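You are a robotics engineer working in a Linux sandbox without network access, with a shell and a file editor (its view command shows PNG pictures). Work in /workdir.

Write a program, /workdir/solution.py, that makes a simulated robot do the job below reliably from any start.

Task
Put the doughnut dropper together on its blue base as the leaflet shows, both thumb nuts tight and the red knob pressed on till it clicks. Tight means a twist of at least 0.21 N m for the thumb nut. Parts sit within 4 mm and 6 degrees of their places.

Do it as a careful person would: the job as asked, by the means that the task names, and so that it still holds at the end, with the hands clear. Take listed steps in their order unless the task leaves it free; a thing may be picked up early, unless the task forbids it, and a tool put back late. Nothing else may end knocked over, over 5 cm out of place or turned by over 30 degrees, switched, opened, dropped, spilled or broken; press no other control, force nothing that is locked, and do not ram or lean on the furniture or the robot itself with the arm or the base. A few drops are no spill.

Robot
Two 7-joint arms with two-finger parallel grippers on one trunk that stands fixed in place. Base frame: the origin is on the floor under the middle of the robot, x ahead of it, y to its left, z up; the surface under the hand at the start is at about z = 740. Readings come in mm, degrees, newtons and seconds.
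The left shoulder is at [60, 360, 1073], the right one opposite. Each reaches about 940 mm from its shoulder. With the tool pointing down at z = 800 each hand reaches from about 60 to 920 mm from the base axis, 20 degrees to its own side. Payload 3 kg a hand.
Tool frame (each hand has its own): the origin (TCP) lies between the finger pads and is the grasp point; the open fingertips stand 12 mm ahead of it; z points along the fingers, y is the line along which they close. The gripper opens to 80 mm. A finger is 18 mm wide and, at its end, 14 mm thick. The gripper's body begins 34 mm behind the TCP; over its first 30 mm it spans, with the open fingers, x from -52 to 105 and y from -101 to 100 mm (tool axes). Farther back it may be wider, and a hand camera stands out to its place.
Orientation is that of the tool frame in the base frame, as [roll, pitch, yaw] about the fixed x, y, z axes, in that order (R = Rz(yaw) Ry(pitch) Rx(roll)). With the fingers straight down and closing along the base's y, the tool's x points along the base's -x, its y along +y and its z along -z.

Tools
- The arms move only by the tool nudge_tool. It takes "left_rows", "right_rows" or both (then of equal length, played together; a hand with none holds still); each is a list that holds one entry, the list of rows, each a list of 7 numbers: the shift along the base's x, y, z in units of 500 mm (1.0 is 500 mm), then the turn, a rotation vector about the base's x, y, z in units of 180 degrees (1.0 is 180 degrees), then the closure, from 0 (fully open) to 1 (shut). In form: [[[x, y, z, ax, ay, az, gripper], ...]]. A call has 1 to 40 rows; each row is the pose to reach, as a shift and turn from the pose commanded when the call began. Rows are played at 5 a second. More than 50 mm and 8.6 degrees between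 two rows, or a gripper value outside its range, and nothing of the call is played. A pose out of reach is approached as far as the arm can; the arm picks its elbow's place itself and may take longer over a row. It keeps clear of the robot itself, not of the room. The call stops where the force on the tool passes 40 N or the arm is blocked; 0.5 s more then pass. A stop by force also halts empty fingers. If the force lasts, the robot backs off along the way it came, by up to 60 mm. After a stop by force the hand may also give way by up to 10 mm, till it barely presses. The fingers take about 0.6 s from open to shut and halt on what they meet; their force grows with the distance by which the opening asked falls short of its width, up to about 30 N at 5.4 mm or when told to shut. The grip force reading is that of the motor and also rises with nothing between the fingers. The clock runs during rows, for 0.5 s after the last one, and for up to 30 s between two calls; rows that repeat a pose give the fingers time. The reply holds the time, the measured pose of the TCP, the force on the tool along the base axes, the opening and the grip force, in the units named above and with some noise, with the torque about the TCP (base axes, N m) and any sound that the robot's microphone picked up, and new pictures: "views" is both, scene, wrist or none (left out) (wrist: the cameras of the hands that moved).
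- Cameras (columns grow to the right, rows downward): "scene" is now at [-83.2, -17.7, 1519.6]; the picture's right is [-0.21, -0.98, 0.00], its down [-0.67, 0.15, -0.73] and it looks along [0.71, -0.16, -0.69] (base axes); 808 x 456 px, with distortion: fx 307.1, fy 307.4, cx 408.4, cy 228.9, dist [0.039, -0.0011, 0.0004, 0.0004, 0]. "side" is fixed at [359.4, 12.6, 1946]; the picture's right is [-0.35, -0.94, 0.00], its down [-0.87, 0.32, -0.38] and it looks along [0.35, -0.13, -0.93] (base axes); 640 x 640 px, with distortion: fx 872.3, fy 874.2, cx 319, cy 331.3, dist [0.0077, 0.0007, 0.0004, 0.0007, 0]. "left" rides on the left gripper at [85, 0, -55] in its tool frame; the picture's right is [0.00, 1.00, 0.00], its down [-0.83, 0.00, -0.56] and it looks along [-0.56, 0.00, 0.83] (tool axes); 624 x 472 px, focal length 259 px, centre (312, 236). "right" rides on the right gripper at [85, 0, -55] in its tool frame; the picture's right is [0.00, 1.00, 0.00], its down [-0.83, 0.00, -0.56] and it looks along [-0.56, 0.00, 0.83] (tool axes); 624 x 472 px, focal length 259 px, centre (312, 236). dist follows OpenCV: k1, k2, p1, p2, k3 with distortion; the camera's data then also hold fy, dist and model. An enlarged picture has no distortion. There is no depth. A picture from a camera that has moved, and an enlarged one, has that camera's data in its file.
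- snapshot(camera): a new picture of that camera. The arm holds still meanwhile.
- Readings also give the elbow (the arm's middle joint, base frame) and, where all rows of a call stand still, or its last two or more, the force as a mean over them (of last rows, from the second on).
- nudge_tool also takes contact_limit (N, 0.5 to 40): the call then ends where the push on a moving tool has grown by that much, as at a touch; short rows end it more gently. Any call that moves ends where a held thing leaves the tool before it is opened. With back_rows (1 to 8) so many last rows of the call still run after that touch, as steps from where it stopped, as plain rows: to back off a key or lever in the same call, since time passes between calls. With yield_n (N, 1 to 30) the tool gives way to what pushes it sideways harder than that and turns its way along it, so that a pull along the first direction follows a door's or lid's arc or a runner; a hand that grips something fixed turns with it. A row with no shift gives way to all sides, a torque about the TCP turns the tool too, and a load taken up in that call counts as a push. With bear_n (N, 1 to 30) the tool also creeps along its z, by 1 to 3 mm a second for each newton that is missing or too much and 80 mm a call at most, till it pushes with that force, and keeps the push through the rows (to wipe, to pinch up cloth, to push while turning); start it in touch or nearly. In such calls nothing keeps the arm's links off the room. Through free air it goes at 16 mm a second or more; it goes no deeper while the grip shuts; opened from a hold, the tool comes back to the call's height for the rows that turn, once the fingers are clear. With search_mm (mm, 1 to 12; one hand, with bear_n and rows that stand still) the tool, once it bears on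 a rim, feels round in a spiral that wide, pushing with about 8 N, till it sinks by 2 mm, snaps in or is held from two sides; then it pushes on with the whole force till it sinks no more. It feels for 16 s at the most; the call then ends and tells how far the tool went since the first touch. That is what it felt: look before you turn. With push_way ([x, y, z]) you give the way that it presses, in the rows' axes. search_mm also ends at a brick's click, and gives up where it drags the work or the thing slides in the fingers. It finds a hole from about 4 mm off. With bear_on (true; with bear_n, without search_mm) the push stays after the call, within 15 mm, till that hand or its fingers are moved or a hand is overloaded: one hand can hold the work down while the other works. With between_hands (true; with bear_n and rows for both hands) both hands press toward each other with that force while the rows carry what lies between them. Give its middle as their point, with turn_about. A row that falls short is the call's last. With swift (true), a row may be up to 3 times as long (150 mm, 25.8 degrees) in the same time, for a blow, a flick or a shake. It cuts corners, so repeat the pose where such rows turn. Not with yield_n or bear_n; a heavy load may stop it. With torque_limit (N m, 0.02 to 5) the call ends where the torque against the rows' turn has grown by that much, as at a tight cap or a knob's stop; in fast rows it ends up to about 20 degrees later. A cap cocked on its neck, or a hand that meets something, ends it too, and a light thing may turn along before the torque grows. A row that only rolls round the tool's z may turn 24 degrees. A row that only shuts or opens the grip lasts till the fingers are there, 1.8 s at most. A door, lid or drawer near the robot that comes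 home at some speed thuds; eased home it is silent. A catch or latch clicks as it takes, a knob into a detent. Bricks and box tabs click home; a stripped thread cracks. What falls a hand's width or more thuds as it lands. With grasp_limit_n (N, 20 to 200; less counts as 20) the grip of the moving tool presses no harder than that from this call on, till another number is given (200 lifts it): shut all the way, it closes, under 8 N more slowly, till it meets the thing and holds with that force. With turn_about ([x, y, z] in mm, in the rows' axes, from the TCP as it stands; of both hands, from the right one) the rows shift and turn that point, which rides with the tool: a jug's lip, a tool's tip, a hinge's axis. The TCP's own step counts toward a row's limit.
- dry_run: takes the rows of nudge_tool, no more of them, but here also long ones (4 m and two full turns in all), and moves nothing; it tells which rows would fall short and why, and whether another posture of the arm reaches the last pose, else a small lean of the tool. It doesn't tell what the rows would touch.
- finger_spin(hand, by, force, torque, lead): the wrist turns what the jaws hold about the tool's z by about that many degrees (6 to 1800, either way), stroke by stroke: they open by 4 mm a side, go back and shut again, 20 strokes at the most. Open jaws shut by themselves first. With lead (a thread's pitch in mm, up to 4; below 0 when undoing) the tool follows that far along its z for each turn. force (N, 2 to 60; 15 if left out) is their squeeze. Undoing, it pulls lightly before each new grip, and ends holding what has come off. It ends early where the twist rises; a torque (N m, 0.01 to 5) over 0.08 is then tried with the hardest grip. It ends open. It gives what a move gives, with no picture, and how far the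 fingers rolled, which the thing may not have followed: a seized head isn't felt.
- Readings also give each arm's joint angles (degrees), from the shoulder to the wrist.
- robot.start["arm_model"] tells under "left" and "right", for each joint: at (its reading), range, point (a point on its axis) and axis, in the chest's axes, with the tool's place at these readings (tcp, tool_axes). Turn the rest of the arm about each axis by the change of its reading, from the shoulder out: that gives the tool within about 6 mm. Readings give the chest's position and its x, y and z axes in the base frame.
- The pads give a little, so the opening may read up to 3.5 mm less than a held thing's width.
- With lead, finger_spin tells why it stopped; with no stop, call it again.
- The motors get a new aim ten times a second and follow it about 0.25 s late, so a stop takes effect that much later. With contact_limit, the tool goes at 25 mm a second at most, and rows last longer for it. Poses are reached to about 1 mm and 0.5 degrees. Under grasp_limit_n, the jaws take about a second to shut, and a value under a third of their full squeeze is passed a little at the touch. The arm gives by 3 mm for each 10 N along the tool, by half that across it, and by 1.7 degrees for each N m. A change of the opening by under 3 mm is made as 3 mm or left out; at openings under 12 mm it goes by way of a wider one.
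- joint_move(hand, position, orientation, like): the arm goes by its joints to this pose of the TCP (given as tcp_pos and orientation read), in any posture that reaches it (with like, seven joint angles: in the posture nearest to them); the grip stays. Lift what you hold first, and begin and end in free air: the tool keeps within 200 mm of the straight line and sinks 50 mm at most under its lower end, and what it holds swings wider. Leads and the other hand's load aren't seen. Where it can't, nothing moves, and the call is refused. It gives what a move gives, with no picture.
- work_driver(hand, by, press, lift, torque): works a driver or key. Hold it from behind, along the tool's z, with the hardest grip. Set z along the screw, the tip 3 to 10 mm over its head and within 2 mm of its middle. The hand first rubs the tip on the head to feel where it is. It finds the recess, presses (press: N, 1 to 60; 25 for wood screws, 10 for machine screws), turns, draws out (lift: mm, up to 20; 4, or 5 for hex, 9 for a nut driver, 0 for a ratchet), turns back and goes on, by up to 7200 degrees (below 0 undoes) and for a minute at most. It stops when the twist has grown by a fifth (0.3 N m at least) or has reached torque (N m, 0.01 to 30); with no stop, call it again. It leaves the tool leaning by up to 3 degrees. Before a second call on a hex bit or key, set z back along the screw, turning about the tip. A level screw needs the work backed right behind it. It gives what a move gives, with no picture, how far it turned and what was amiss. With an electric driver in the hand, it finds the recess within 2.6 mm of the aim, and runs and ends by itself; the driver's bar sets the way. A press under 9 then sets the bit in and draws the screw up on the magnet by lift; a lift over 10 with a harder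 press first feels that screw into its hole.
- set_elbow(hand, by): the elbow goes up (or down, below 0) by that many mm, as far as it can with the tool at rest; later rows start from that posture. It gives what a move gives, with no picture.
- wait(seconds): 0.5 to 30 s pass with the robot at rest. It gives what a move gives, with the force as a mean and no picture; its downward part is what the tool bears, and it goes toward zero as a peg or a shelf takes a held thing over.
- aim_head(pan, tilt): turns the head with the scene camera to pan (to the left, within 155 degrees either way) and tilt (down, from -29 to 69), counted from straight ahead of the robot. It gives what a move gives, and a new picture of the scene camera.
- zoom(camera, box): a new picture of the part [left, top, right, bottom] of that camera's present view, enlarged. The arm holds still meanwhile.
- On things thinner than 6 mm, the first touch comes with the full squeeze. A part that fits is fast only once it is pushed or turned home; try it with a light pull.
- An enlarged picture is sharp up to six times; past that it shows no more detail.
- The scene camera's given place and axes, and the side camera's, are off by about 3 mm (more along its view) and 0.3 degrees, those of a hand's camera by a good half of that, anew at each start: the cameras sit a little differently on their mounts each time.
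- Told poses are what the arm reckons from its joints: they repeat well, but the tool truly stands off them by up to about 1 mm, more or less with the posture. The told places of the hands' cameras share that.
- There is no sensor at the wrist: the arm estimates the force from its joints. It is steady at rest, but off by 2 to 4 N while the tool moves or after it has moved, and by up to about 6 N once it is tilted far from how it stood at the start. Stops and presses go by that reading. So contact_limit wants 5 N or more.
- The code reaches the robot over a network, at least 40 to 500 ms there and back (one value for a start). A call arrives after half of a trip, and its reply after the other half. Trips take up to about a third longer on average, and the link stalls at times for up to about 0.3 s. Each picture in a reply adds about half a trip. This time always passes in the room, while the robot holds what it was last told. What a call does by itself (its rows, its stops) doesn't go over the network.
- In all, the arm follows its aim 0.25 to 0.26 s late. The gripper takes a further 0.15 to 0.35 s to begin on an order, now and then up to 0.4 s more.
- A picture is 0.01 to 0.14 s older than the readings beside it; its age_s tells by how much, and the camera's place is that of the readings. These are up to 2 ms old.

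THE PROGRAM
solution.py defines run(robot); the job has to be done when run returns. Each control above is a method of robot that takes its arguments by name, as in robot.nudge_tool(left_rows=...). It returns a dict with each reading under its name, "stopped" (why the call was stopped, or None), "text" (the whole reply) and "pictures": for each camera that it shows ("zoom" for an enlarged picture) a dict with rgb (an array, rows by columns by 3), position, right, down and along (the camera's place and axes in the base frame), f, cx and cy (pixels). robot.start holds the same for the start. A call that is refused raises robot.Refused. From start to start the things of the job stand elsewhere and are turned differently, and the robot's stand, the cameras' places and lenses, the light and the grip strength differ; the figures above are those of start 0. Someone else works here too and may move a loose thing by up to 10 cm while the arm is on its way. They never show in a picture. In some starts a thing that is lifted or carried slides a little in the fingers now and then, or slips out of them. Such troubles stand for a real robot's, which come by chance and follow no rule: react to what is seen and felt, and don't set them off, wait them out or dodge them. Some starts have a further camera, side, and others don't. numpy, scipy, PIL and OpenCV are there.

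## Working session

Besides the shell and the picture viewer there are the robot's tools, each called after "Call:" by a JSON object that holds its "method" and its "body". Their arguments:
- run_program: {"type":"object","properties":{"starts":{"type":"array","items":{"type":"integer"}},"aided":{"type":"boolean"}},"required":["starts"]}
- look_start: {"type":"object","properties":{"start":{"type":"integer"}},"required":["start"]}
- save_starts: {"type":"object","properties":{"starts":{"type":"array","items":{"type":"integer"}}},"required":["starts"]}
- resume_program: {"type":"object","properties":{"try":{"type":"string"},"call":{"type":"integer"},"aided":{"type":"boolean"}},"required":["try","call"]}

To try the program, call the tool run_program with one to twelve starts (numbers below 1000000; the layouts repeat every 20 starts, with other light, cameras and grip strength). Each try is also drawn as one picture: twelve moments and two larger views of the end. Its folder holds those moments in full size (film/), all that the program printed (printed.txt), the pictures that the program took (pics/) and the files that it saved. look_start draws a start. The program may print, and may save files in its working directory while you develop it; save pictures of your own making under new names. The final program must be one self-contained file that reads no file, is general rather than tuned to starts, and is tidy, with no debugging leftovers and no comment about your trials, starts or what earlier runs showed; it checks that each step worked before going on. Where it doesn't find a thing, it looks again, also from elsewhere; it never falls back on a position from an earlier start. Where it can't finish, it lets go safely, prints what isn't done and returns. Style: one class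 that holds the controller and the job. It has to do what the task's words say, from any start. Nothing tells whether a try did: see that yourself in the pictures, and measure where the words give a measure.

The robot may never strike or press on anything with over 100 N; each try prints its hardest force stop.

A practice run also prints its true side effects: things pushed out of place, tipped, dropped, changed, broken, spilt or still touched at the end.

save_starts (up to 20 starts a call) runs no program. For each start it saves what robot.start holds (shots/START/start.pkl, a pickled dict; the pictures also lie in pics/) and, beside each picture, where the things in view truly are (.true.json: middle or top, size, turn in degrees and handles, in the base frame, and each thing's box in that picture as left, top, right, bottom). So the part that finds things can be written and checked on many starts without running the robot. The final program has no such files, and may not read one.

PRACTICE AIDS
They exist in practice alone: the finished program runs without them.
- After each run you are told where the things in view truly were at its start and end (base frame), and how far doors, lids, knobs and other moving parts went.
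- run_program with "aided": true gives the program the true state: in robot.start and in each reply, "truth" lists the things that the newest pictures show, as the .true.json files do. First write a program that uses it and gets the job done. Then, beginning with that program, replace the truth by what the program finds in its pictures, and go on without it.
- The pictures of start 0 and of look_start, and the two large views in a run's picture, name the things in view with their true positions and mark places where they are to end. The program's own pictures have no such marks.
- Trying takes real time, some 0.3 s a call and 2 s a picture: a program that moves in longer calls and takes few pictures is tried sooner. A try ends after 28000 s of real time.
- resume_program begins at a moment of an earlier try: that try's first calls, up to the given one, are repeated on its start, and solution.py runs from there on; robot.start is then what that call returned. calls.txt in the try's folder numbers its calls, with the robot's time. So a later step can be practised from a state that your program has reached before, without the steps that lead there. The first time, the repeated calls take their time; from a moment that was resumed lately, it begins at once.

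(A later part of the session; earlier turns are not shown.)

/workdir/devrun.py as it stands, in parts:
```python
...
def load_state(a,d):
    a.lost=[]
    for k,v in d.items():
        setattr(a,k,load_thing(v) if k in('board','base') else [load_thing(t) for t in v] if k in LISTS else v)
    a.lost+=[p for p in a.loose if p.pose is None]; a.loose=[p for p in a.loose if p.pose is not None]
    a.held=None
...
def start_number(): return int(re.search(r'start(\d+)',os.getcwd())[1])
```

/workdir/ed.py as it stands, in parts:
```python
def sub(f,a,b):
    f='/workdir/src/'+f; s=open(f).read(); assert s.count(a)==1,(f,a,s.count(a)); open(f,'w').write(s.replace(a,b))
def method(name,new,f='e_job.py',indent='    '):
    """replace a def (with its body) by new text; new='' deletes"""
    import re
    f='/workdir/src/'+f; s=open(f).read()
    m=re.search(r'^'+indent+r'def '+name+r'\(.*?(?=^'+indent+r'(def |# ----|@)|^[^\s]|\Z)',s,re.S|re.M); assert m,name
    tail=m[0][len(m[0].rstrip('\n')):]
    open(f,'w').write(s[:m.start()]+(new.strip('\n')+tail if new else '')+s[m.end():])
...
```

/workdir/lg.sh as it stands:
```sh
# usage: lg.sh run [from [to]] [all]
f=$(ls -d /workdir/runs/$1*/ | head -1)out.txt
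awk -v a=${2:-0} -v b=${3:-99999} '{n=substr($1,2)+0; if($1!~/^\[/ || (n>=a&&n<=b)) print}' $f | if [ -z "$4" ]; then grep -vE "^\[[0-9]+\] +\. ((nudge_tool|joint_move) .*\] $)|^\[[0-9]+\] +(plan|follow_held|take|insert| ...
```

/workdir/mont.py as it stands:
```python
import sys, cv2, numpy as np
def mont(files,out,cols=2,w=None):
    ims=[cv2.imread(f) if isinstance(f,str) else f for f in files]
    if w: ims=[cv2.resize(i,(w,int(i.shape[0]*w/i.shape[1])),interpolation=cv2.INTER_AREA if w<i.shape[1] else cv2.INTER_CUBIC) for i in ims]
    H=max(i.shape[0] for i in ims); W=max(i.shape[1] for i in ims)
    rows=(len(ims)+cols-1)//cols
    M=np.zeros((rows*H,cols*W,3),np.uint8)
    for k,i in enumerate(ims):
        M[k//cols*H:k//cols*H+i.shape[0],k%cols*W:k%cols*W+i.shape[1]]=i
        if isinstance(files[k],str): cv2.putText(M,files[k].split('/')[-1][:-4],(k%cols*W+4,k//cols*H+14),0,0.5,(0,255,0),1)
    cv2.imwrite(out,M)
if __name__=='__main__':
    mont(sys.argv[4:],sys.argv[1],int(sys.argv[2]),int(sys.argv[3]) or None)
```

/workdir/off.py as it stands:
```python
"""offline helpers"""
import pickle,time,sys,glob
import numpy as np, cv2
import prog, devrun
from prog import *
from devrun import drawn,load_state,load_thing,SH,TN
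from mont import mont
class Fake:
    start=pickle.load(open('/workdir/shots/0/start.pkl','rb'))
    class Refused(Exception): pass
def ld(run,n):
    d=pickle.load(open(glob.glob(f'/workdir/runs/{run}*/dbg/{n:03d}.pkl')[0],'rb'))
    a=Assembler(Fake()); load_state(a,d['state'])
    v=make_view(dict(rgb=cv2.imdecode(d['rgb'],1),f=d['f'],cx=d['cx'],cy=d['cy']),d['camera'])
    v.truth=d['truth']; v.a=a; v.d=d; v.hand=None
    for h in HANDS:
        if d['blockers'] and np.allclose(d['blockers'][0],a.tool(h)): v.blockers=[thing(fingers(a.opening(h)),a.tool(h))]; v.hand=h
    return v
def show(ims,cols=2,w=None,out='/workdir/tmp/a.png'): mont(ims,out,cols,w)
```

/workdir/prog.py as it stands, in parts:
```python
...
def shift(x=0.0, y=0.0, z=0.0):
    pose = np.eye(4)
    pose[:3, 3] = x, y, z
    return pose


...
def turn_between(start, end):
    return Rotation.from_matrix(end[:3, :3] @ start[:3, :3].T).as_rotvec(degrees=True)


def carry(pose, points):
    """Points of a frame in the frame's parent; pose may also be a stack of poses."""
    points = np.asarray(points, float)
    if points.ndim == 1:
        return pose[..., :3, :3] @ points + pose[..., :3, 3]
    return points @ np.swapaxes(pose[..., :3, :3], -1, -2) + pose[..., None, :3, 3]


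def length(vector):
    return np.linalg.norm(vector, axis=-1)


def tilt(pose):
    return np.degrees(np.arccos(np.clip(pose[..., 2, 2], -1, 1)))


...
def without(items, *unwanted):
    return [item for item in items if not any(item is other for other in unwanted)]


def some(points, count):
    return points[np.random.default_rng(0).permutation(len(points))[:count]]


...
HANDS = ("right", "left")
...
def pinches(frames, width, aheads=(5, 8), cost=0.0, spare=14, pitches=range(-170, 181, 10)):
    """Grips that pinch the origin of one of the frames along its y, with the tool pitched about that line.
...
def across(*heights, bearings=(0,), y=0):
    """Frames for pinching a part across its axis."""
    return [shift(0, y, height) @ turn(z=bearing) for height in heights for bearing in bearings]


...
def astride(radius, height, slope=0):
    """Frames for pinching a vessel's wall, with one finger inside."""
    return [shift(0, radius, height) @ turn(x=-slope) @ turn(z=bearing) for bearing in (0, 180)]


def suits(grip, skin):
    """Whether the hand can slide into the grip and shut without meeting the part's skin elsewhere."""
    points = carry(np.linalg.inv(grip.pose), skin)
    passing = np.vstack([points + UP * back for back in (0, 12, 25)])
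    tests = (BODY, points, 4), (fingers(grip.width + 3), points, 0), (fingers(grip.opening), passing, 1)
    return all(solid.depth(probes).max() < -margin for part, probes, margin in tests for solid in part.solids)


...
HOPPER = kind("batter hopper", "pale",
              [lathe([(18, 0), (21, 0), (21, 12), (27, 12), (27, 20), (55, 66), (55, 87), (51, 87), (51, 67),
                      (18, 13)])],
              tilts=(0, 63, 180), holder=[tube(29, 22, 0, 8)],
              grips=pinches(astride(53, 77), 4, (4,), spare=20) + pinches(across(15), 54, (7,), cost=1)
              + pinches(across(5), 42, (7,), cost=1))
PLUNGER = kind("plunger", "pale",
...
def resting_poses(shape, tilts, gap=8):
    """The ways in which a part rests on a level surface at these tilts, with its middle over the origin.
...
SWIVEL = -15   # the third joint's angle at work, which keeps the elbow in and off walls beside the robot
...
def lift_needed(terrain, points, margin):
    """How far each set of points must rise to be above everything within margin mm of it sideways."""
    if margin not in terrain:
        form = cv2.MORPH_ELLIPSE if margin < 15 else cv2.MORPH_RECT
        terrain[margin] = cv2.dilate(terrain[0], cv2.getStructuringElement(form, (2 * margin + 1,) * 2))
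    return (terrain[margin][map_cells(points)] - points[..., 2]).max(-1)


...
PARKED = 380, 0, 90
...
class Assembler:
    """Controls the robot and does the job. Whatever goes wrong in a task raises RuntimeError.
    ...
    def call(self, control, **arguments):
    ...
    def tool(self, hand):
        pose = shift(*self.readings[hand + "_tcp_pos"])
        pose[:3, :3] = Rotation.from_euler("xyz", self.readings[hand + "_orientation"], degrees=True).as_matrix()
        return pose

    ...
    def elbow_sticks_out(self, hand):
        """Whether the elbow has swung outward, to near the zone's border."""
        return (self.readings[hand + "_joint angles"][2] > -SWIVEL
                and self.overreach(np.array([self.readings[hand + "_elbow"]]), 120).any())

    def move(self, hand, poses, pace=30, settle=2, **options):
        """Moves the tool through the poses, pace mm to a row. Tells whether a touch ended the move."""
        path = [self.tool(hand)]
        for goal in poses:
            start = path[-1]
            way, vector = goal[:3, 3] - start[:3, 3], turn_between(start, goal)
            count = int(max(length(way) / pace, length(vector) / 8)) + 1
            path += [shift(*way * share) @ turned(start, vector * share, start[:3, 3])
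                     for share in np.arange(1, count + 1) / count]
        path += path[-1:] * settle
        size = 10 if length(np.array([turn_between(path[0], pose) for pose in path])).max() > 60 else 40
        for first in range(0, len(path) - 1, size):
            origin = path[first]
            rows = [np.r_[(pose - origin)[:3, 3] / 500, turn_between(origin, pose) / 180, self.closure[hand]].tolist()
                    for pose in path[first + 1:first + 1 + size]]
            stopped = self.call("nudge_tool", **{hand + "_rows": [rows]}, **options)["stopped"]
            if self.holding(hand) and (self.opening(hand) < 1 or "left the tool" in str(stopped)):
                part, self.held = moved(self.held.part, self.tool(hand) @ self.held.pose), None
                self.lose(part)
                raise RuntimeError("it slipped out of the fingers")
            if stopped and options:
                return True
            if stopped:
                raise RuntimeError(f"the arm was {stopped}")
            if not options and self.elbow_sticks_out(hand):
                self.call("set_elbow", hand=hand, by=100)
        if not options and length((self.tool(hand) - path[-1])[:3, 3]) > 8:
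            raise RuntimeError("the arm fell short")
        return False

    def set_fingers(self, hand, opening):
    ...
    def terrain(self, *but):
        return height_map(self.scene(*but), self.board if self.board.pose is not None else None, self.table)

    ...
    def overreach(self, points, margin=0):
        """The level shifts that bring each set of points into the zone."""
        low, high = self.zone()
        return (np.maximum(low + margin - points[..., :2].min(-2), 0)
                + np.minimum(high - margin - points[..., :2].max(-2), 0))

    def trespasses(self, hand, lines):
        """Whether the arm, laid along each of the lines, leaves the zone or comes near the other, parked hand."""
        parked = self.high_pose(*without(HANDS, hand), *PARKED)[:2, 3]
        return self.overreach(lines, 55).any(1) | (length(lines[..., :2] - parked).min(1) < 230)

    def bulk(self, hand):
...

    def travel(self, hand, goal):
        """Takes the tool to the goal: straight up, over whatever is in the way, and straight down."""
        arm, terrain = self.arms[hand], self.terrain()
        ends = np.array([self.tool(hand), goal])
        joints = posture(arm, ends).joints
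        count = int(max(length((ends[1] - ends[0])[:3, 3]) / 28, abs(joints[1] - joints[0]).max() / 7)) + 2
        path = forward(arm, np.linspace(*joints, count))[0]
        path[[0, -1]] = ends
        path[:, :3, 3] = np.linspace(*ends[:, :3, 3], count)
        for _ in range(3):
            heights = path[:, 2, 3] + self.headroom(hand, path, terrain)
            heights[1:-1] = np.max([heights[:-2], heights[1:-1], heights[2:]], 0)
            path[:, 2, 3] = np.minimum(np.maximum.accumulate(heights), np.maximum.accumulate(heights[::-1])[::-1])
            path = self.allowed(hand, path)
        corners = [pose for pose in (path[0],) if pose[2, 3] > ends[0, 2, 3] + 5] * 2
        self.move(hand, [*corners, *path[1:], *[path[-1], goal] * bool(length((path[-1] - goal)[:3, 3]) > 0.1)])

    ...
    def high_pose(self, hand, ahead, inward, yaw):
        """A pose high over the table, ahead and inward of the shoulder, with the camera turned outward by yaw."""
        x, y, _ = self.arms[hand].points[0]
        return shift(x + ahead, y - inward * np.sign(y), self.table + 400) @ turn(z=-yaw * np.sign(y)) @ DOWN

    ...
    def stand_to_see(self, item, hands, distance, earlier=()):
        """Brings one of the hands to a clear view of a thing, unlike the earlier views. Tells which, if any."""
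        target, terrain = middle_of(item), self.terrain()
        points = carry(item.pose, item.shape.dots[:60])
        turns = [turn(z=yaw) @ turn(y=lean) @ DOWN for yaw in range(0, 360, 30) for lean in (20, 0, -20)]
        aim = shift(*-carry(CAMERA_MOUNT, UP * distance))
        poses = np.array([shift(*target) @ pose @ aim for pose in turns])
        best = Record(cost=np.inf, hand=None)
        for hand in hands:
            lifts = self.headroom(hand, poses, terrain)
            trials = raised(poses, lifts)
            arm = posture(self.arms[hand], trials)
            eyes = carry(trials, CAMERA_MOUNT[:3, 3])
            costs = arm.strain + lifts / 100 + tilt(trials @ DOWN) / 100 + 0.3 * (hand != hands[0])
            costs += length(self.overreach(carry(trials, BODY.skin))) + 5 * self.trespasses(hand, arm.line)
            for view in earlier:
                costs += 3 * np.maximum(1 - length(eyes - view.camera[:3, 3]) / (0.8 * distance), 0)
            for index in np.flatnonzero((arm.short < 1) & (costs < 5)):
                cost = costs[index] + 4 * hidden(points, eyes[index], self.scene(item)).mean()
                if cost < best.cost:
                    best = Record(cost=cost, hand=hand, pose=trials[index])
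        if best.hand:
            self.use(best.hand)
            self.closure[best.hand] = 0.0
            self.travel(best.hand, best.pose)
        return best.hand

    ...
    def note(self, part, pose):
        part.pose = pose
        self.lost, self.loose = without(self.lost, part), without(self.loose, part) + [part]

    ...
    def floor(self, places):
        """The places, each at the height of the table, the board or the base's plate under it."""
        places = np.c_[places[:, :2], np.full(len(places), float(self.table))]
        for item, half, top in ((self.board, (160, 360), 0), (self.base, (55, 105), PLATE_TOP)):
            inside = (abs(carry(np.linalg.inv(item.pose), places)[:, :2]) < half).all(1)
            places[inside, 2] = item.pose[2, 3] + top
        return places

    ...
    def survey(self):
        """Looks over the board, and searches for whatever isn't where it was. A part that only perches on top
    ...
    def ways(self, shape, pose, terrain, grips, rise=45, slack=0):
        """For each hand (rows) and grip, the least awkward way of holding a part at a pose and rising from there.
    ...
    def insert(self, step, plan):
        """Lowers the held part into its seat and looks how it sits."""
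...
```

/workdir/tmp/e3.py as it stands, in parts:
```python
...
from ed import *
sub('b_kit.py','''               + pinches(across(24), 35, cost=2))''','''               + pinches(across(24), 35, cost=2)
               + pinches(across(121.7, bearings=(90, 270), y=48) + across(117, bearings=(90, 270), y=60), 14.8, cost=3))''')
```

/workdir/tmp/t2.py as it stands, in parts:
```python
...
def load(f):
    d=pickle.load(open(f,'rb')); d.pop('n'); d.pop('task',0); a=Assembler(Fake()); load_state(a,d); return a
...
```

View /workdir/tmp/a.png

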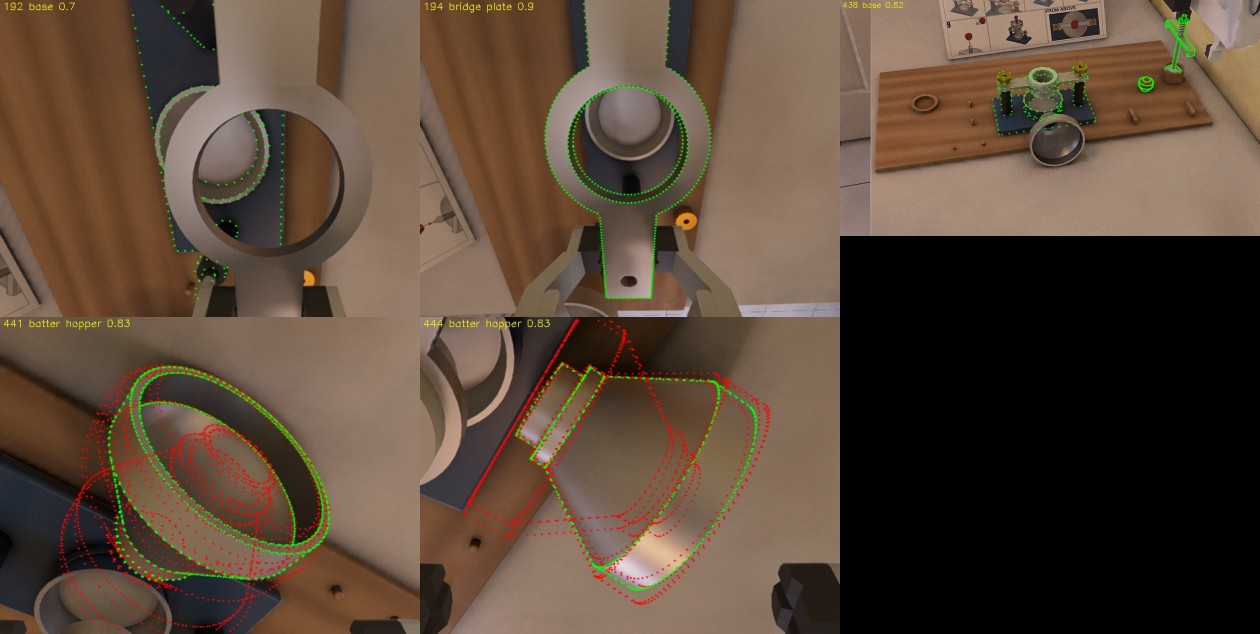

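```bash
cd /workdir; cat > tmp/t8.py <<'E'
import sys; sys.path.insert(0,'/workdir')
from off import *
np.set_printoptions(precision=2,suppress=True,linewidth=200)
d=pickle.load(open('runs/046_start142/dbg/state444.st','rb')); d.pop('n'); d.pop('task')
a=Assembler(Fake()); load_state(a,d)
part=[p for p in a.loose if p.shape is HOPPER][0]; print(part.pose,tilt(part.pose)); print(len(HOPPER.grips))
skin=some(HOPPER.skin,2000)
base=list(HOPPER.grips)
P=list(range(-170,181,10))
sets={'rim77':pinches(astride(53,77),4,(4,),spare=20),
 'rim80':pinches(astride(53,80),4,(4,),spare=20),
 'rim80_8':pinches(astride(53,80),4,(8,),spare=20),
 'rim82_8':pinches(astride(53,82),4,(8,),spare=20),
 'rim82_8s':pinches(astride(53,82),4,(8,),spare=14),
 'sh15':pinches(across(15),54,(7,)),'sp5':pinches(across(5),42,(7,))}
for k,g in sets.items():
    ok=[suits(x,skin) for x in g]; print(k,[P[i%36] for i,o in enumerate(ok) if o])
    g=[x for x in g if suits(x,skin)]
    w=a.ways(HOPPER,part.pose,a.terrain(part),g)
    print('   ',len(g),(w.costs<np.inf).sum(1),w.costs.min())
    w=a.ways(HOPPER,part.pose,a.terrain(part,a.base),g)
    print('    no base',len(g),(w.costs<np.inf).sum(1),w.costs.min())
E
python3 tmp/t8.py
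```

```text
[[  -0.18   -0.06   -0.98  687.65]
 [   0.12   -0.99    0.04 -219.63]
 [  -0.98   -0.11    0.18  780.11]
 [   0.      0.      0.      1.  ]] 79.35747458259517
31
rim77 [-40, -30, -20, -10, 0, 10, 20, 30, 40, -40, -30, -20, -10, 0, 10, 20, 30, 40]
    18 [0 0] inf
    no base 18 [0 0] inf
rim80 [-40, -30, -20, -10, 0, 10, 20, 40, -40, -20, -10, 0, 10, 20, 30, 40]
    16 [5 0] 3.2016620191512812
    no base 16 [5 0] 3.2016620191512812
rim80_8 [-40, -30, -20, -10, 0, 10, 20, -20, -10, 0, 10, 20, 30, 40]
    14 [4 0] 3.34820271356602
    no base 14 [4 0] 3.34820271356602
rim82_8 [-40, -30, -20, -10, 0, 10, 20, 30, -30, -20, -10, 0, 10, 20, 30, 40]
    16 [4 0] 3.3486627429033398
    no base 16 [4 0] 3.3486627429033398
rim82_8s [-40, -30, -20, -10, 0, 10, 20, 30, -30, -20, -10, 0, 10, 20, 30, 40]
    16 [4 0] 3.3486627429033398
    no base 16 [4 0] 3.3486627429033398
sh15 [-170, -160, -150, 130, 140, 150, 160, 170, 180]
    9 [0 0] inf
    no base 9 [0 0] inf
sp5 [-170, -160, 170, 180]
    4 [0 0] inf
    no base 4 [0 0] inf
```

```bash
cd /workdir; cat > tmp/t9.py <<'E'
import sys; sys.path.insert(0,'/workdir')
from off import *
np.set_printoptions(precision=2,suppress=True,linewidth=200)
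d=pickle.load(open(sys.argv[1],'rb')); d.pop('n'); d.pop('task')
a=Assembler(Fake()); load_state(a,d)
part=[p for p in a.loose+a.lost if p.shape is HOPPER][0]; a.note(part,part.pose)
skin=some(HOPPER.skin,2000)
base=list(HOPPER.grips)
f=lambda g:[x for x in g if suits(x,skin)]
sets={'now':base,'+80':base+f(pinches(astride(53,80),4,(4,),spare=20,cost=1)),
'+83':base+f(pinches(astride(53,83),4,(4,),spare=20,cost=1)),
'+80,83':base+f(pinches(astride(53,80)+astride(53,83),4,(4,),spare=20,cost=1))}
print(len(base),{k:len(v) for k,v in sets.items()})
ter=a.terrain(part)
rests=resting_poses(HOPPER,[63],30); print(len(rests))
rng=np.random.default_rng(0); res={k:[] for k in sets}; info=[]
while len(info)<70:
    p=a.floor(carry(a.base.pose,[[rng.uniform(-230,170),rng.uniform(-220,220),0]]))[0]
    pose=shift(*p)@rests[rng.integers(len(rests))]
    if lift_needed(ter,carry(pose,HOPPER.skin),1)>10: continue
    info.append(((carry(pose,HOPPER.middle)-a.base.pose[:3,3])[:2].round(),round(np.degrees(np.arctan2(pose[1,2],pose[0,2])))))
    for k,g in sets.items(): res[k].append(a.ways(HOPPER,pose,ter,g).costs.min())
for k in sets: print(k,np.mean(np.isinf(res[k])))
for i,x in enumerate(info):
    if np.isinf(res['now'][i]): print(x,[round(res[k][i],1) for k in sets])
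E
time python3 tmp/t9.py runs/046_start142/dbg/state444.st
```

```text
31 {'now': 31, '+80': 47, '+83': 47, '+80,83': 63}
15
now 0.22857142857142856
+80 0.21428571428571427
+83 0.22857142857142856
+80,83 0.21428571428571427
(array([  86., -223.]), -48) [np.float64(inf), np.float64(inf), np.float64(inf), np.float64(inf)]
(array([  79., -119.]), 96) [np.float64(inf), np.float64(inf), np.float64(inf), np.float64(inf)]
(array([152.,  -7.]), -24) [np.float64(inf), np.float64(inf), np.float64(inf), np.float64(inf)]
(array([ 145., -162.]), 0) [np.float64(inf), np.float64(inf), np.float64(inf), np.float64(inf)]
(array([151., -65.]), 48) [np.float64(inf), np.float64(inf), np.float64(inf), np.float64(inf)]
(array([ 124., -207.]), 24) [np.float64(inf), np.float64(inf), np.float64(inf), np.float64(inf)]
(array([166., 113.]), 0) [np.float64(inf), np.float64(inf), np.float64(inf), np.float64(inf)]
(array([98., 69.]), 0) [np.float64(inf), np.float64(inf), np.float64(inf), np.float64(inf)]
(array([ 109., -117.]), 24) [np.float64(inf), np.float64(inf), np.float64(inf), np.float64(inf)]
(array([163.,  32.]), 96) [np.float64(inf), np.float64(5.1), np.float64(inf), np.float64(5.1)]
(array([141., 110.]), 0) [np.float64(inf), np.float64(inf), np.float64(inf), np.float64(inf)]
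(array([ 128., -170.]), 24) [np.float64(inf), np.float64(inf), np.float64(inf), np.float64(inf)]
(array([  77., -183.]), 0) [np.float64(inf), np.float64(inf), np.float64(inf), np.float64(inf)]
(array([ 86., -82.]), 48) [np.float64(inf), np.float64(inf), np.float64(inf), np.float64(inf)]
(array([172., 201.]), -24) [np.float64(inf), np.float64(inf), np.float64(inf), np.float64(inf)]
(array([130.,  30.]), 0) [np.float64(inf), np.float64(inf), np.float64(inf), np.float64(inf)]
real	1m23.475s
user	2m28.080s
sys	0m2.252s
```

```bash
cd /workdir
python3 - <<'E'
from ed import *
sub('b_kit.py','''              grips=pinches(astride(53, 77), 4, (4,), spare=20) + pinches(across(15), 54, (7,), cost=1)
              + pinches(across(5), 42, (7,), cost=1))''','''              grips=pinches(astride(53, 77), 4, (4,), spare=20) + pinches(astride(53, 80), 4, (4,), cost=1, spare=20)
              + pinches(across(15), 54, (7,), cost=1) + pinches(across(5), 42, (7,), cost=1))''')
sub('e_job.py','''        """Whether the elbow has swung outward, to near the zone's border."""
        return (self.readings[hand + "_joint angles"][2] > -SWIVEL
                and self.overreach(np.array([self.readings[hand + "_elbow"]]), 120).any())
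''','''        """Whether the elbow has swung outward, toward the zone's border."""
        return (self.readings[hand + "_joint angles"][2] > 10
                and self.overreach(np.array([self.readings[hand + "_elbow"]]), 180).any())
''')
sub('e_job.py','''    def move(self, hand, poses, pace=30, settle=2, **options):
        """Moves the tool through the poses, pace mm to a row. Tells whether a touch ended the move."""
''','''    def move(self, hand, poses, pace=30, settle=2, must_arrive=True, **options):
        """Moves the tool through the poses, pace mm to a row. Tells whether a touch ended the move.

        Wide turns are made in short calls, so that the elbow can be watched."""
''')
sub('e_job.py','''        size = 10 if length(np.array([turn_between(path[0], pose) for pose in path])).max() > 60 else 40
        for first in range(0, len(path) - 1, size):
            origin = path[first]
            rows = [np.r_[(pose - origin)[:3, 3] / 500, turn_between(origin, pose) / 180, self.closure[hand]].tolist()
                    for pose in path[first + 1:first + 1 + size]]
''','''        size = 6 if length(np.array([turn_between(path[0], pose) for pose in path])).max() > 60 else 40
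        for first in range(0, len(path) - 1, size):
            origin, *stretch = path[first:first + 1 + size]
            rows = [np.r_[(pose - origin)[:3, 3] / 500, turn_between(origin, pose) / 180, self.closure[hand]].tolist()
                    for pose in stretch]
''')
sub('e_job.py','''            if not options and self.elbow_sticks_out(hand):
                self.call("set_elbow", hand=hand, by=100)
        if not options and length((self.tool(hand) - path[-1])[:3, 3]) > 8:
            raise RuntimeError("the arm fell short")
        return False
''','''            if not options and length((self.tool(hand) - stretch[-1])[:3, 3]) > 8:
                if must_arrive:
                    raise RuntimeError("the arm fell short")
                break
            if not options and self.elbow_sticks_out(hand):
                self.call("set_elbow", hand=hand, by=100)
        return False
''')
sub('e_job.py','''        """Whether the arm, laid along each of the lines, leaves the zone or comes near the other, parked hand."""
        parked = self.high_pose(*without(HANDS, hand), *PARKED)[:2, 3]
        return self.overreach(lines, 55).any(1) | (length(lines[..., :2] - parked).min(1) < 230)
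''','''        """Whether the arm, laid along each of the lines, leaves the zone or comes near the other, parked arm."""
        other, = without(HANDS, hand)
        parked = np.linspace(self.arms[other].points[0, :2], self.high_pose(other, *PARKED)[:2, 3], 5)
        return self.overreach(lines, 55).any(1) | (length(lines[..., None, :2] - parked).min((1, 2)) < 230)
''')
sub('e_job.py','''    def travel(self, hand, goal):''','''    def travel(self, hand, goal, must_arrive=True):''')
sub('e_job.py','''        self.move(hand, [*corners, *path[1:], *[path[-1], goal] * bool(length((path[-1] - goal)[:3, 3]) > 0.1)])''',
'''        descent = [path[-1], goal] if length((path[-1] - goal)[:3, 3]) > 0.1 else []
        self.move(hand, [*corners, *path[1:], *descent], must_arrive=must_arrive)''')
sub('e_job.py','''            self.travel(best.hand, best.pose)''','''            self.travel(best.hand, best.pose, must_arrive=False)''')
E
bash build.sh; awk 'length>120' prog.py | head; bash lg.sh 046_start143 200 250 all | cut -c1-220 | head -70
```

```text
[200] . nudge_tool r 1 {'contact_limit': 7} t 424.4 [694.7 66. 791.9] o 42.0 F [0.1, -0.4, -0.3] q [34 61 0 65 0 54 -11] 
[201] . nudge_tool r 5 {'contact_limit': 7} t 426.0 [693.8 65.5 767.1] o 42.0 F [1.4, 0.7, -0.6] q [34 64 0 63 0 53 -11] 
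[202] . nudge_tool r 2 t 427.6 [693.8 65.6 767.2] o 26.5 F [1.5, 0.4, -0.6] q [34 64 0 63 0 53 -11] 
[203] . nudge_tool r 4 t 429.0 [694.4 65.1 812.5] o 26.5 F [-0.5, 0.4, -1.8] q [34 58 0 66 0 56 -11] 
[203] follow_held (real 739s)
[204] fit thumb nut [204] sup 0.99 [694.8 65.5 805.4] tilt 0.7 d [0.4 0.3 -0.1] err [0.8 -0.5 0.4] ttilt 1
[204] bring thumb nut (real 741s)
[204] plan thumb nut (real 741s)
[204] -> right final cost 0.11 w lift 0 yaw/lean (45, 1) (46, 1) [694. 64.9 812.6] [770.3 -53.3 867.5]
[205] . nudge_tool r 8 t 432.2 [670.7 -55. 845.8] o 26.5 F [0.7, -0.1, -1.1] q [27 39 -1 96 0 45 -19] 
[205] INJECT drop {'step': 5, 'near': 63, 'at': np.float64(264.6590983283883)}
[206] . nudge_tool r 8 t 434.7 [707.1 -54.3 911.4] o 42.7 F [1.4, -0.5, -0.1] q [26 39 0 85 0 56 -20] heard: thud
[207] . nudge_tool r 6 t 437.0 [706.7 -54.4 936.1] o 0.0 F [0.1, -0.2, -0.8] q [26 37 0 84 0 58 -20] 
[207] TROUBLE it slipped out of the fingers
[207] free_hands (real 760s)
[208] . nudge_tool r 5 {'contact_limit': 25} t 439.3 [707.6 -54.2 966.8] o 0.0 F [0.6, -0.6, -0.5] q [27 36 -2 83 1 62 -21] 
[209] . nudge_tool r 15 t 443.0 [649.6 -270.1 1139.7] o 0.0 F [0.3, 0.4, -1.1] q [20 7 -12 100 2 74 8] 
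[210] . joint_move r t 446.2 [439.8 -360.1 1140. ] o 0.0 F [0.6, 0.2, -0.8] q [-1 -32 0 140 0 72 -90] 
[210] survey (real 776s)
[211] fit base [211] sup 0.93 [773.7 -133.7 809.6] tilt 0.0 d [1.6 -0.8 0.2] err [1.7 -0.7 2.6] ttilt 0
[211] fit plunger [211] sup 0.86 [842. -459.6 839.4] tilt 0.0 d [-0.5 0.3 0. ] err [4. -3.6 0.4] ttilt 0
[211] fit batter hopper [211] sup 0.86 [844.1 124.3 795.9] tilt 0.0 d [-0.1 0.1 0. ] err [1.1 0.3 0.9] ttilt 0
[211] fit forming sleeve [211] sup 0.86 [813. -303.9 773.9] tilt 0.0 d [0.1 0.1 0. ] err [3. -1.9 -0.1] ttilt 0
[211] fit knob [211] sup 0.82 [813.3 -384.3 766.3] tilt 0.0 d [0. 0.1 -0. ] err [1.3 -2.3 0.3] ttilt 0
[211] inspect thumb nut (real 780s)
[212] . joint_move r t 450.2 [649.9 -269.6 1139.8] o 0.0 F [1.5, -1.1, -1.2] q [15 6 -7 100 1 74 8] 
[213] . nudge_tool r 17 t 454.3 [699.8 -58.4 857. ] o 79.7 F [0.5, -1.1, -0.7] q [23 42 3 88 -2 50 -3] 
[215] . nudge_tool r 17 t 458.8 [650. -269.9 1140.1] o 79.7 F [0.5, 0.2, -1.0] q [13 6 -5 100 0 73 8] 
[216] . joint_move r t 459.8 [649.8 -270.2 1140.3] o 79.7 F [-0.5, -0.8, 0.0] q [22 7 -14 100 2 73 8] 
[217] . nudge_tool r 10 t 462.6 [682.4 -164.4 1040.7] o 79.7 F [0.1, -0.9, -0.2] q [21 20 -4 97 1 64 -59] 
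[218] . nudge_tool r 10 t 465.3 [713.3 -62.8 885.2] o 79.7 F [0.1, -0.4, -1.0] q [17 42 9 85 -8 54 -118] 
[219] . nudge_tool r 3 t 466.6 [714.4 -58.1 856.1] o 79.7 F [-0.1, 0.4, -0.6] q [18 45 8 84 -8 52 -121] 
[220] fit thumb nut [214, 220] sup 0.37 [711.8 -56.1 777.8] tilt 57.7 d [0.6 -0.1 0.1] err [-61.2 156.9 -82.2] ttilt 0
[220] fit thumb nut [214, 220] sup 0.23 [706.8 -52.6 767.7] tilt 56.9 d [-0.3 -0.6 0. ] err [-66.2 160.4 -92.3] ttilt 0
[220] fit thumb nut [214, 220] sup 0.18 [706.6 -52.4 775.9] tilt 120.9 d [-0.6 -0.4 0.2] err [-66.4 160.6 -84.1] ttilt 0
[220] fit thumb nut [214, 220] sup 0.21 [702.6 -56.1 774.5] tilt 132.8 d [-0.6 -0.1 0.8] err [-70.4 156.9 -85.5] ttilt 0
[220] fit thumb nut [214, 220] sup 0.24 [703.7 -61.8 773.5] tilt 125.4 d [0.5 0.2 -0.2] err [-69.3 151.2 -86.5] ttilt 0
[220] fit thumb nut [214, 220] sup 0.28 [702.9 -55.2 770.3] tilt 121.3 d [-0.3 0.8 0.7] err [-70.1 157.8 -89.7] ttilt 0
[220] fit thumb nut [214, 220] sup 0.23 [702.9 -58.5 774.5] tilt 132.3 d [-0.3 -0.5 0.8] err [-70.1 154.5 -85.5] ttilt 0
[220] fit thumb nut [214, 220] sup 0.21 [703.2 -57.1 774.2] tilt 125.4 d [-0. 0.9 0.5] err [-69.8 155.9 -85.8] ttilt 0
[220] fit thumb nut [214, 220] sup 0.2 [706.9 -59. 768. ] tilt 132.6 d [-0.2 -1. 0.3] err [-66.1 154. -92. ] ttilt 0
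[220] fit thumb nut [214, 220] sup 0.37 [711.7 -56.2 777.8] tilt 58.1 d [-0.1 -0.1 0. ] err [-61.3 156.8 -82.2] ttilt 0
[220] fit thumb nut [214] sup 0.62 [711.7 -56.2 777.9] tilt 58.1 d [0. 0. 0.1] err [-61.3 156.8 -82.1] ttilt 0
[220] fit thumb nut [220] sup 0.06 [711.7 -56.3 777.8] tilt 58.1 d [0. -0. -0.] err [-61.3 156.7 -82.2] ttilt 0
[220] -> inspect False
[221] . nudge_tool r 10 t 490.1 [685.2 -152.9 1026.4] o 79.7 F [1.6, 0.0, -0.2] q [20 21 -2 96 1 62 -64] 
[222] . nudge_tool r 10 t 492.7 [653.2 -259.1 1140.2] o 79.7 F [0.1, 1.8, 0.2] q [20 7 -11 99 1 73 1] 
[223] . nudge_tool r 3 t 493.9 [650.8 -270. 1140.3] o 79.7 F [2.1, 0.6, 0.3] q [20 7 -11 100 1 74 8] 
[224] . joint_move r t 496.9 [439.8 -359.9 1140.6] o 79.7 F [1.5, -0.2, -2.6] q [-1 -32 1 140 1 72 -91] 
[225] fit thumb nut [225] sup 0.48 [761.6 -211.8 875.8] tilt 0.0 d [54.4 -157.8 -53.2] err [-11.4 1.2 15.8] ttilt 0
[225] inspect thumb nut (real 875s)
[226] . joint_move r t 501.2 [650.5 -270.2 1139.9] o 79.7 F [0.2, 0.3, 0.4] q [15 7 -7 100 1 74 8] 
[227] . nudge_tool r 13 t 504.6 [754.2 -216. 958.8] o 79.7 F [-0.1, 0.5, -0.3] q [13 34 -2 86 1 60 -19] 
[229] . nudge_tool r 13 t 508.2 [649.7 -269.9 1140.5] o 79.7 F [1.6, -0.4, -1.1] q [14 6 -6 100 0 74 8] 
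[230] . joint_move r t 509.2 [649.8 -270.1 1140.4] o 79.7 F [0.8, -1.1, -0.7] q [22 7 -14 100 2 74 7] 
[231] . nudge_tool r 10 t 512.0 [753.5 -207.1 985.2] o 79.7 F [0.7, -0.4, 1.2] q [25 34 -16 84 10 64 65] 
[232] . nudge_tool r 3 t 513.2 [758.4 -204.1 958.2] o 79.7 F [0.2, -0.6, 0.0] q [25 37 -16 84 10 61 67] 
[233] fit thumb nut [228, 233] sup 0.22 [770.5 -213. 855.5] tilt 14.9 d [0.9 0.8 -0.4] err [-2.5 -0. -4.5] ttilt 0
[233] fit thumb nut [228, 233] sup 0.16 [769.4 -214.7 856.8] tilt 94.6 d [-0.2 -0.8 0.9] err [-3.6 -1.7 -3.2] ttilt 0
[233] fit thumb nut [228, 233] sup 0.27 [773.9 -212.7 855.6] tilt 68.4 d [0.3 -0.8 -0.3] err [0.9 0.3 -4.4] ttilt 0
[233] fit thumb nut [228, 233] sup 0.22 [772.8 -212.1 857.3] tilt 3.6 d [-0.8 -0.2 -0.6] err [-0.2 0.9 -2.7] ttilt 0
[233] fit thumb nut [228, 233] sup 0.14 [769.7 -213. 856.2] tilt 97.8 d [0.1 -1.2 0.4] err [-3.3 -0. -3.8] ttilt 0
[233] fit thumb nut [228, 233] sup 0.19 [766.3 -213.7 859.5] tilt 91.0 d [0.7 0.2 -0.3] err [-6.7 -0.7 -0.5] ttilt 0
[233] fit thumb nut [228, 233] sup 0.19 [770.6 -213.3 859.6] tilt 158.0 d [1. 0.5 -2.2] err [-2.4 -0.3 -0.4] ttilt 0
[233] fit thumb nut [228, 233] sup 0.18 [771. -213.3 859.1] tilt 158.5 d [1.4 0.5 -2.7] err [-2. -0.3 -0.9] ttilt 0
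[233] fit thumb nut [228, 233] sup 0.22 [772.1 -213.2 858.7] tilt 163.1 d [0.4 0.6 -1.1] err [-0.9 -0.2 -1.3] ttilt 0
[233] fit thumb nut [228, 233] sup 0.27 [774. -212.7 855.3] tilt 68.6 d [0.1 -0.1 -0.2] err [1. 0.3 -4.7] ttilt 0
[233] fit thumb nut [228] sup 0.21 [774.1 -212.8 855.4] tilt 68.6 d [0.1 -0.1 0. ] err [1.1 0.2 -4.6] ttilt 0
[233] fit thumb nut [233] sup 0.31 [773.9 -212.7 855.3] tilt 68.6 d [-0.1 0. -0. ] err [0.9 0.3 -4.7] ttilt 0
[233] -> inspect False
```

```bash
cd /workdir; ls runs/046_start143/dbg/*.st runs/046_start132/dbg/*.st | tr '\n' ' '; cat > solution.py <<'E'
import sys; sys.path.insert(0,'/workdir')
import devrun
def run(robot):
    n=devrun.start_number()
    st,upto={142:(444,11),143:(210,8)}[n]
    devrun.run(robot,resume=f'/workdir/runs/046_start{n}/dbg/state{st}.st',action=lambda a,log:(a.survey() if n==143 else None,a.run()),omit=['tighten'],upto=upto,cap=2400)
E
```

```text
runs/046_start132/dbg/state000.st runs/046_start132/dbg/state022.st runs/046_start132/dbg/state048.st runs/046_start132/dbg/state058.st runs/046_start132/dbg/state086.st runs/046_start132/dbg/state104.st runs/046_start132/dbg/state128.st runs/046_start132/dbg/state151.st runs/046_start132/dbg/state158.st runs/046_start132/dbg/state233.st runs/046_start132/dbg/state234.st runs/046_start132/dbg/state264.st runs/046_start132/dbg/state299.st runs/046_start132/dbg/state317.st runs/046_start132/dbg/state337.st runs/046_start143/dbg/state000.st runs/046_start143/dbg/state024.st runs/046_start143/dbg/state050.st runs/046_start143/dbg/state059.st runs/046_start143/dbg/state084.st runs/046_start143/dbg/state109.st runs/046_start143/dbg/state136.st runs/046_start143/dbg/state165.st runs/046_start143/dbg/state194.st runs/046_start143/dbg/state210.st runs/046_start143/dbg/state272.st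 runs/046_start143/dbg/state285.st runs/046_start143/dbg/state298.st runs/046_start143/dbg/state311.st runs/046_start143/dbg/state325.st runs/046_start143/dbg/state338.st 
```

Call:
{"method": "resume_program", "body": {"try": "runs/046_start142", "call": 444, "aided": true}}

```text
start 142: the program ran to its end; ended at 1087 s after 42 calls; force stops 0; side effects: none; picture: runs/047_start142/film.png
truly, at the start (base frame, mm): dropper base middle [745.0, -222.0, 807.0], turned -92.0 degrees; drip pan middle [708.0, 70.0, 764.0], turned -92.0 degrees; bridge plate middle [677.0, -474.0, 770.0], turned -92.0 degrees; forming sleeve middle [773.0, -393.0, 774.0], turned -92.0 degrees; batter hopper middle [831.0, 30.0, 795.0], turned -92.0 degrees; dropper plunger middle [792.0, -549.0, 839.0], turned -2.0 degrees; spacer tube middle [742.0, -66.0, 787.0], turned -92.0 degrees; spacer tube middle [802.0, -69.0, 787.0], turned -92.0 degrees; plunger knob middle [770.0, -473.0, 766.0], turned 178.0 degrees; thumb nut middle [679.0, -19.0, 760.0], turned 178.0 degrees; thumb nut middle [676.0, -79.0, 760.0], turned 178.0 degrees
truly, at the end (base frame, mm): dropper base middle [745.0, -222.0, 807.0], turned -92.0 degrees; drip pan middle [746.0, -222.0, 779.0], turned -95.0 degrees; bridge plate middle [746.0, -222.0, 841.0], turned 88.0 degrees; forming sleeve middle [746.0, -222.0, 834.0], turned 23.0 degrees; batter hopper middle [746.0, -223.0, 887.0], turned 33.0 degrees; dropper plunger middle [792.0, -549.0, 839.0], turned -2.0 degrees; spacer tube middle [742.0, -302.0, 802.0], turned -110.0 degrees; spacer tube middle [749.0, -142.0, 802.0], turned -95.0 degrees; plunger knob middle [770.0, -473.0, 766.0], turned 178.0 degrees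; thumb nut middle [749.0, -142.0, 860.0], turned 161.0 degrees; thumb nut middle [742.0, -302.0, 860.0], turned -158.0 degrees; doughnut dropper board middle [805.0, -224.0, 762.0], turned -92.0 degrees; leaflet middle [1098.0, -249.0, 873.0], turned -90.0 degrees
truly, parts that move: pedal bin lid turns from 0 (shut) to 94 (open) degrees: -0 at the start, -0 to -0 on the way, -0 at the end
The dropper is put together.
```

```bash
cd /workdir; bash lg.sh 047_start142 0 9999 | grep -v "   fit\| fit " | cut -c1-200
```

```text
[444] mount batter hopper (real 0s)
[444] -> right final cost 7.46 w 4 lift 0 yaw/lean (-180, 41) (57, -40) [606.2 -164.3 784.4] [789.2 -252.7 925.9]
[456] -> right final cost 7.49 w 4 lift 0 yaw/lean (-179, 41) (57, -40) [606.2 -164.2 785.2] [789.2 -252.7 925.9]
[462] -> right final cost 2.78 w lift 0 yaw/lean (-179, 42) (57, -39) [606.2 -164.8 829.5] [789.2 -251.6 925.5]
[474] . nudge_tool r 4 {'contact_limit': 7} t 1069.7 [789.5 -251.5 926.3] o 4.7 F [-1.2, 1.1, 0.8] q [-23 40 33 99 29 27 -82] stopped in row 4 (right hand): TOUCH
[486] END real 54
```

Call:
{"method": "resume_program", "body": {"try": "runs/046_start143", "call": 210, "aided": true}}

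```text
start 143: the program ran to its end; ended at 747 s after 123 calls; force stops 0; side effects: none; picture: runs/048_start143/film.png
truly, at the start (base frame, mm): dropper base middle [772.0, -133.0, 807.0], turned -89.0 degrees; drip pan middle [717.0, 157.0, 764.0], turned -89.0 degrees; bridge plate middle [719.0, -389.0, 770.0], turned -89.0 degrees; forming sleeve middle [810.0, -302.0, 774.0], turned -89.0 degrees; batter hopper middle [843.0, 124.0, 795.0], turned -89.0 degrees; dropper plunger middle [838.0, -456.0, 839.0], turned 1.0 degrees; spacer tube middle [760.0, 22.0, 787.0], turned -89.0 degrees; spacer tube middle [820.0, 23.0, 787.0], turned -89.0 degrees; plunger knob middle [812.0, -382.0, 766.0], turned -179.0 degrees; thumb nut middle [694.0, 66.0, 760.0], turned -179.0 degrees; thumb nut middle [695.0, 6.0, 760.0], turned -179.0 degrees; doughnut dropper board middle [832.0, -131.0, 762.0], turned -89.0 degrees
truly, at the end (base frame, mm): dropper base middle [772.0, -132.0, 807.0], turned -89.0 degrees; drip pan middle [772.0, -133.0, 779.0], turned -102.0 degrees; bridge plate middle [772.0, -132.0, 841.0], turned -89.0 degrees; forming sleeve middle [810.0, -302.0, 774.0], turned -89.0 degrees; batter hopper middle [843.0, 124.0, 795.0], turned -89.0 degrees; dropper plunger middle [838.0, -456.0, 839.0], turned 1.0 degrees; spacer tube middle [773.0, -213.0, 802.0], turned -119.0 degrees; spacer tube middle [771.0, -53.0, 802.0], turned -53.0 degrees; plunger knob middle [812.0, -382.0, 766.0], turned -179.0 degrees; thumb nut middle [771.0, -52.0, 860.0], turned 21.0 degrees; thumb nut middle [773.0, -212.0, 860.0], turned -148.0 degrees; doughnut dropper board middle [832.0, -131.0, 762.0], turned -89.0 degrees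; leaflet middle [1110.0, -128.0, 873.0], turned -90.0 degrees
The dropper is put together.
```

```bash
cd /workdir; bash lg.sh 048_start143 0 9999 | grep -v " fit " | cut -c1-200; grep -h set_elbow runs/047*/out.txt runs/048*/out.txt | cut -c1-200; bash lg.sh 047_start142 462 470 all | cut -c1-200; grep -E "^\[46[3-9]\].*elb" runs/047*/out.txt | sed -E 's/.* q /q /'
```

```text
[210] survey (real 0s)
[211] inspect thumb nut (real 1s)
[221] -> inspect False
[227] inspect thumb nut (real 39s)
[234] -> inspect False
[236] inspect thumb nut (real 69s)
[247] -> inspect False
[254] inspect thumb nut (real 108s)
[259] . set_elbow l {'by': 100} t 578.3 [798.1 122.7 869.2] o 80.1 F [1.0, -0.5, -1.0] q [4 47 16 86 -12 28 -7] left hand out of reach, approached as far as the arm can: row 1
[260] -> inspect False
[262] . set_elbow l {'by': 100} t 598.0 [649.9 270.2 1139.6] o 80.1 F [0.2, -0.1, 1.5] q [-6 6 15 100 -2 73 10] left hand out of reach, approached as far as the arm can: row 1
[264] inspect thumb nut (real 142s)
[264] -> inspect False
[266] inspect thumb nut (real 145s)
[272] . set_elbow l {'by': 100} t 615.8 [793.1 115.2 869.7] o 80.1 F [1.2, -0.5, -0.1] q [6 47 14 86 -12 29 -1] left hand out of reach, approached as far as the arm can: row 1
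[274] . set_elbow l {'by': 100} t 617.9 [793.7 118.1 869.1] o 80.1 F [0.3, 0.9, -0.7] q [4 47 16 87 -13 28 -6] left hand out of reach, approached as far as the arm can: row 1
[275] -> inspect False
[277] . set_elbow l {'by': 100} t 636.3 [649.2 270. 1140.3] o 80.1 F [1.2, -0.3, 0.9] q [-6 6 16 100 -2 73 10] left hand out of reach, approached as far as the arm can: row 1
[279] inspect thumb nut (real 180s)
[293] -> inspect True
[293] mount thumb nut (real 211s)
[293] -> left final cost 6.48 w 28 lift 0 yaw/lean (25, 40) (-74, -50) [466.5 124.3 757.9] [769.7 -49.3 865.6]
[302] -> left final cost 6.48 w 28 lift 0 yaw/lean (25, 40) (-74, -50) [466. 124.4 757.6] [769.7 -49.3 865.6]
[308] -> left final cost 4.42 w lift 0 yaw/lean (25, 40) (-74, -50) [465.6 124.7 801.8] [769.8 -50. 865.6]
[321] . nudge_tool l 4 {'contact_limit': 7} t 728.7 [769.9 -50. 866.1] o 27.0 F [1.8, 0.6, 0.8] q [14 56 18 75 56 29 -99] stopped in row 4 (left hand): TOUCH
[333] END real 270
[259]      . set_elbow l  {'by': 100} t 578.3 [798.1 122.7 869.2] o 80.1 F [1.0, -0.5, -1.0] q [  4  47  16  86 -12  28  -7] elb [ 344  317 1229] left hand out of reach, approached as far as the arm c
[262]     . set_elbow l  {'by': 100} t 598.0 [ 649.9  270.2 1139.6] o 80.1 F [0.2, -0.1, 1.5] q [ -6   6  15 100  -2  73  10] elb [ 177  350 1378] left hand out of reach, approached as far as the arm 
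[272]      . set_elbow l  {'by': 100} t 615.8 [793.1 115.2 869.7] o 80.1 F [1.2, -0.5, -0.1] q [  6  47  14  86 -12  29  -1] elb [ 341  310 1231] left hand out of reach, approached as far as the arm c
[274]      . set_elbow l  {'by': 100} t 617.9 [793.7 118.1 869.1] o 80.1 F [0.3, 0.9, -0.7] q [  4  47  16  87 -13  28  -6] elb [ 343  317 1231] left hand out of reach, approached as far as the arm ca
[277]     . set_elbow l  {'by': 100} t 636.3 [ 649.2  270.  1140.3] o 80.1 F [1.2, -0.3, 0.9] q [ -6   6  16 100  -2  73  10] elb [ 176  350 1378] left hand out of reach, approached as far as the arm 
[462] fit batter hopper [462] sup 0.98 [644.2 -216.9 834.1] tilt 78.7 d [-0.7 0.4 0.1] err [0.2 1.1 0.1] ttilt 79
[462] bring batter hopper (real 21s)
[462] plan batter hopper (real 21s)
[462] -> right final cost 2.78 w lift 0 yaw/lean (-179, 42) (57, -39) [606.2 -164.8 829.5] [789.2 -251.6 925.5]
[463] . nudge_tool r 6 t 1054.2 [615.4 -182.3 844.4] o 4.7 F [-0.5, 1.9, -3.4] q [23 24 -4 125 -67 26 -74] 
[464] . nudge_tool r 6 t 1056.0 [625.8 -199.6 854.3] o 4.7 F [-0.9, 2.8, -2.0] q [12 24 5 122 -34 30 -78] 
[465] . nudge_tool r 6 t 1057.8 [635.6 -217.4 863.3] o 4.7 F [-0.6, 1.3, -2.4] q [-2 24 15 123 -4 28 -82] 
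[466] . nudge_tool r 6 t 1059.6 [645.3 -236.5 872.7] o 4.7 F [-1.3, 1.7, -3.6] q [-23 26 33 126 31 20 -93] 
[467] . nudge_tool r 5 t 1061.2 [649.5 -245.1 872.3] o 4.7 F [-0.1, 0.6, -3.4] q [-37 32 48 127 53 11 -106] 
[468] . nudge_tool r 11 t 1064.1 [789.8 -252.1 973. ] o 4.7 F [-1.0, -0.4, -2.4] q [-22 34 32 99 28 30 -78] 
[468] follow_held (real 34s)
[469] fit batter hopper [469] sup 0.92 [746.5 -222.7 933.7] tilt 0.1 d [-0. -0.2 -0.2] err [-0.5 0.3 0.7] ttilt 0
[469] insert batter hopper (real 35s)
[470] fit base [470] sup 0.79 [745.7 -221.8 808.2] tilt 0.0 d [-0.2 -0.3 -0. ] err [0.7 0.2 1.2] ttilt 0
[470] follow_held (real 36s)
q [ 23  24  -4 125 -67  26 -74] elb [ 251 -286 1327] 
q [ 12  24   5 122 -34  30 -78] elb [ 258 -310 1328] 
q [ -2  24  15 123  -4  28 -82] elb [ 261 -346 1330] 
q [-23  26  33 126  31  20 -93] elb [ 262 -395 1328] 
q [ -37   32   48  127   53   11 -106] elb [ 267 -438 1314] 
q [-22  34  32  99  28  30 -78] elb [ 296 -410 1294] 
```

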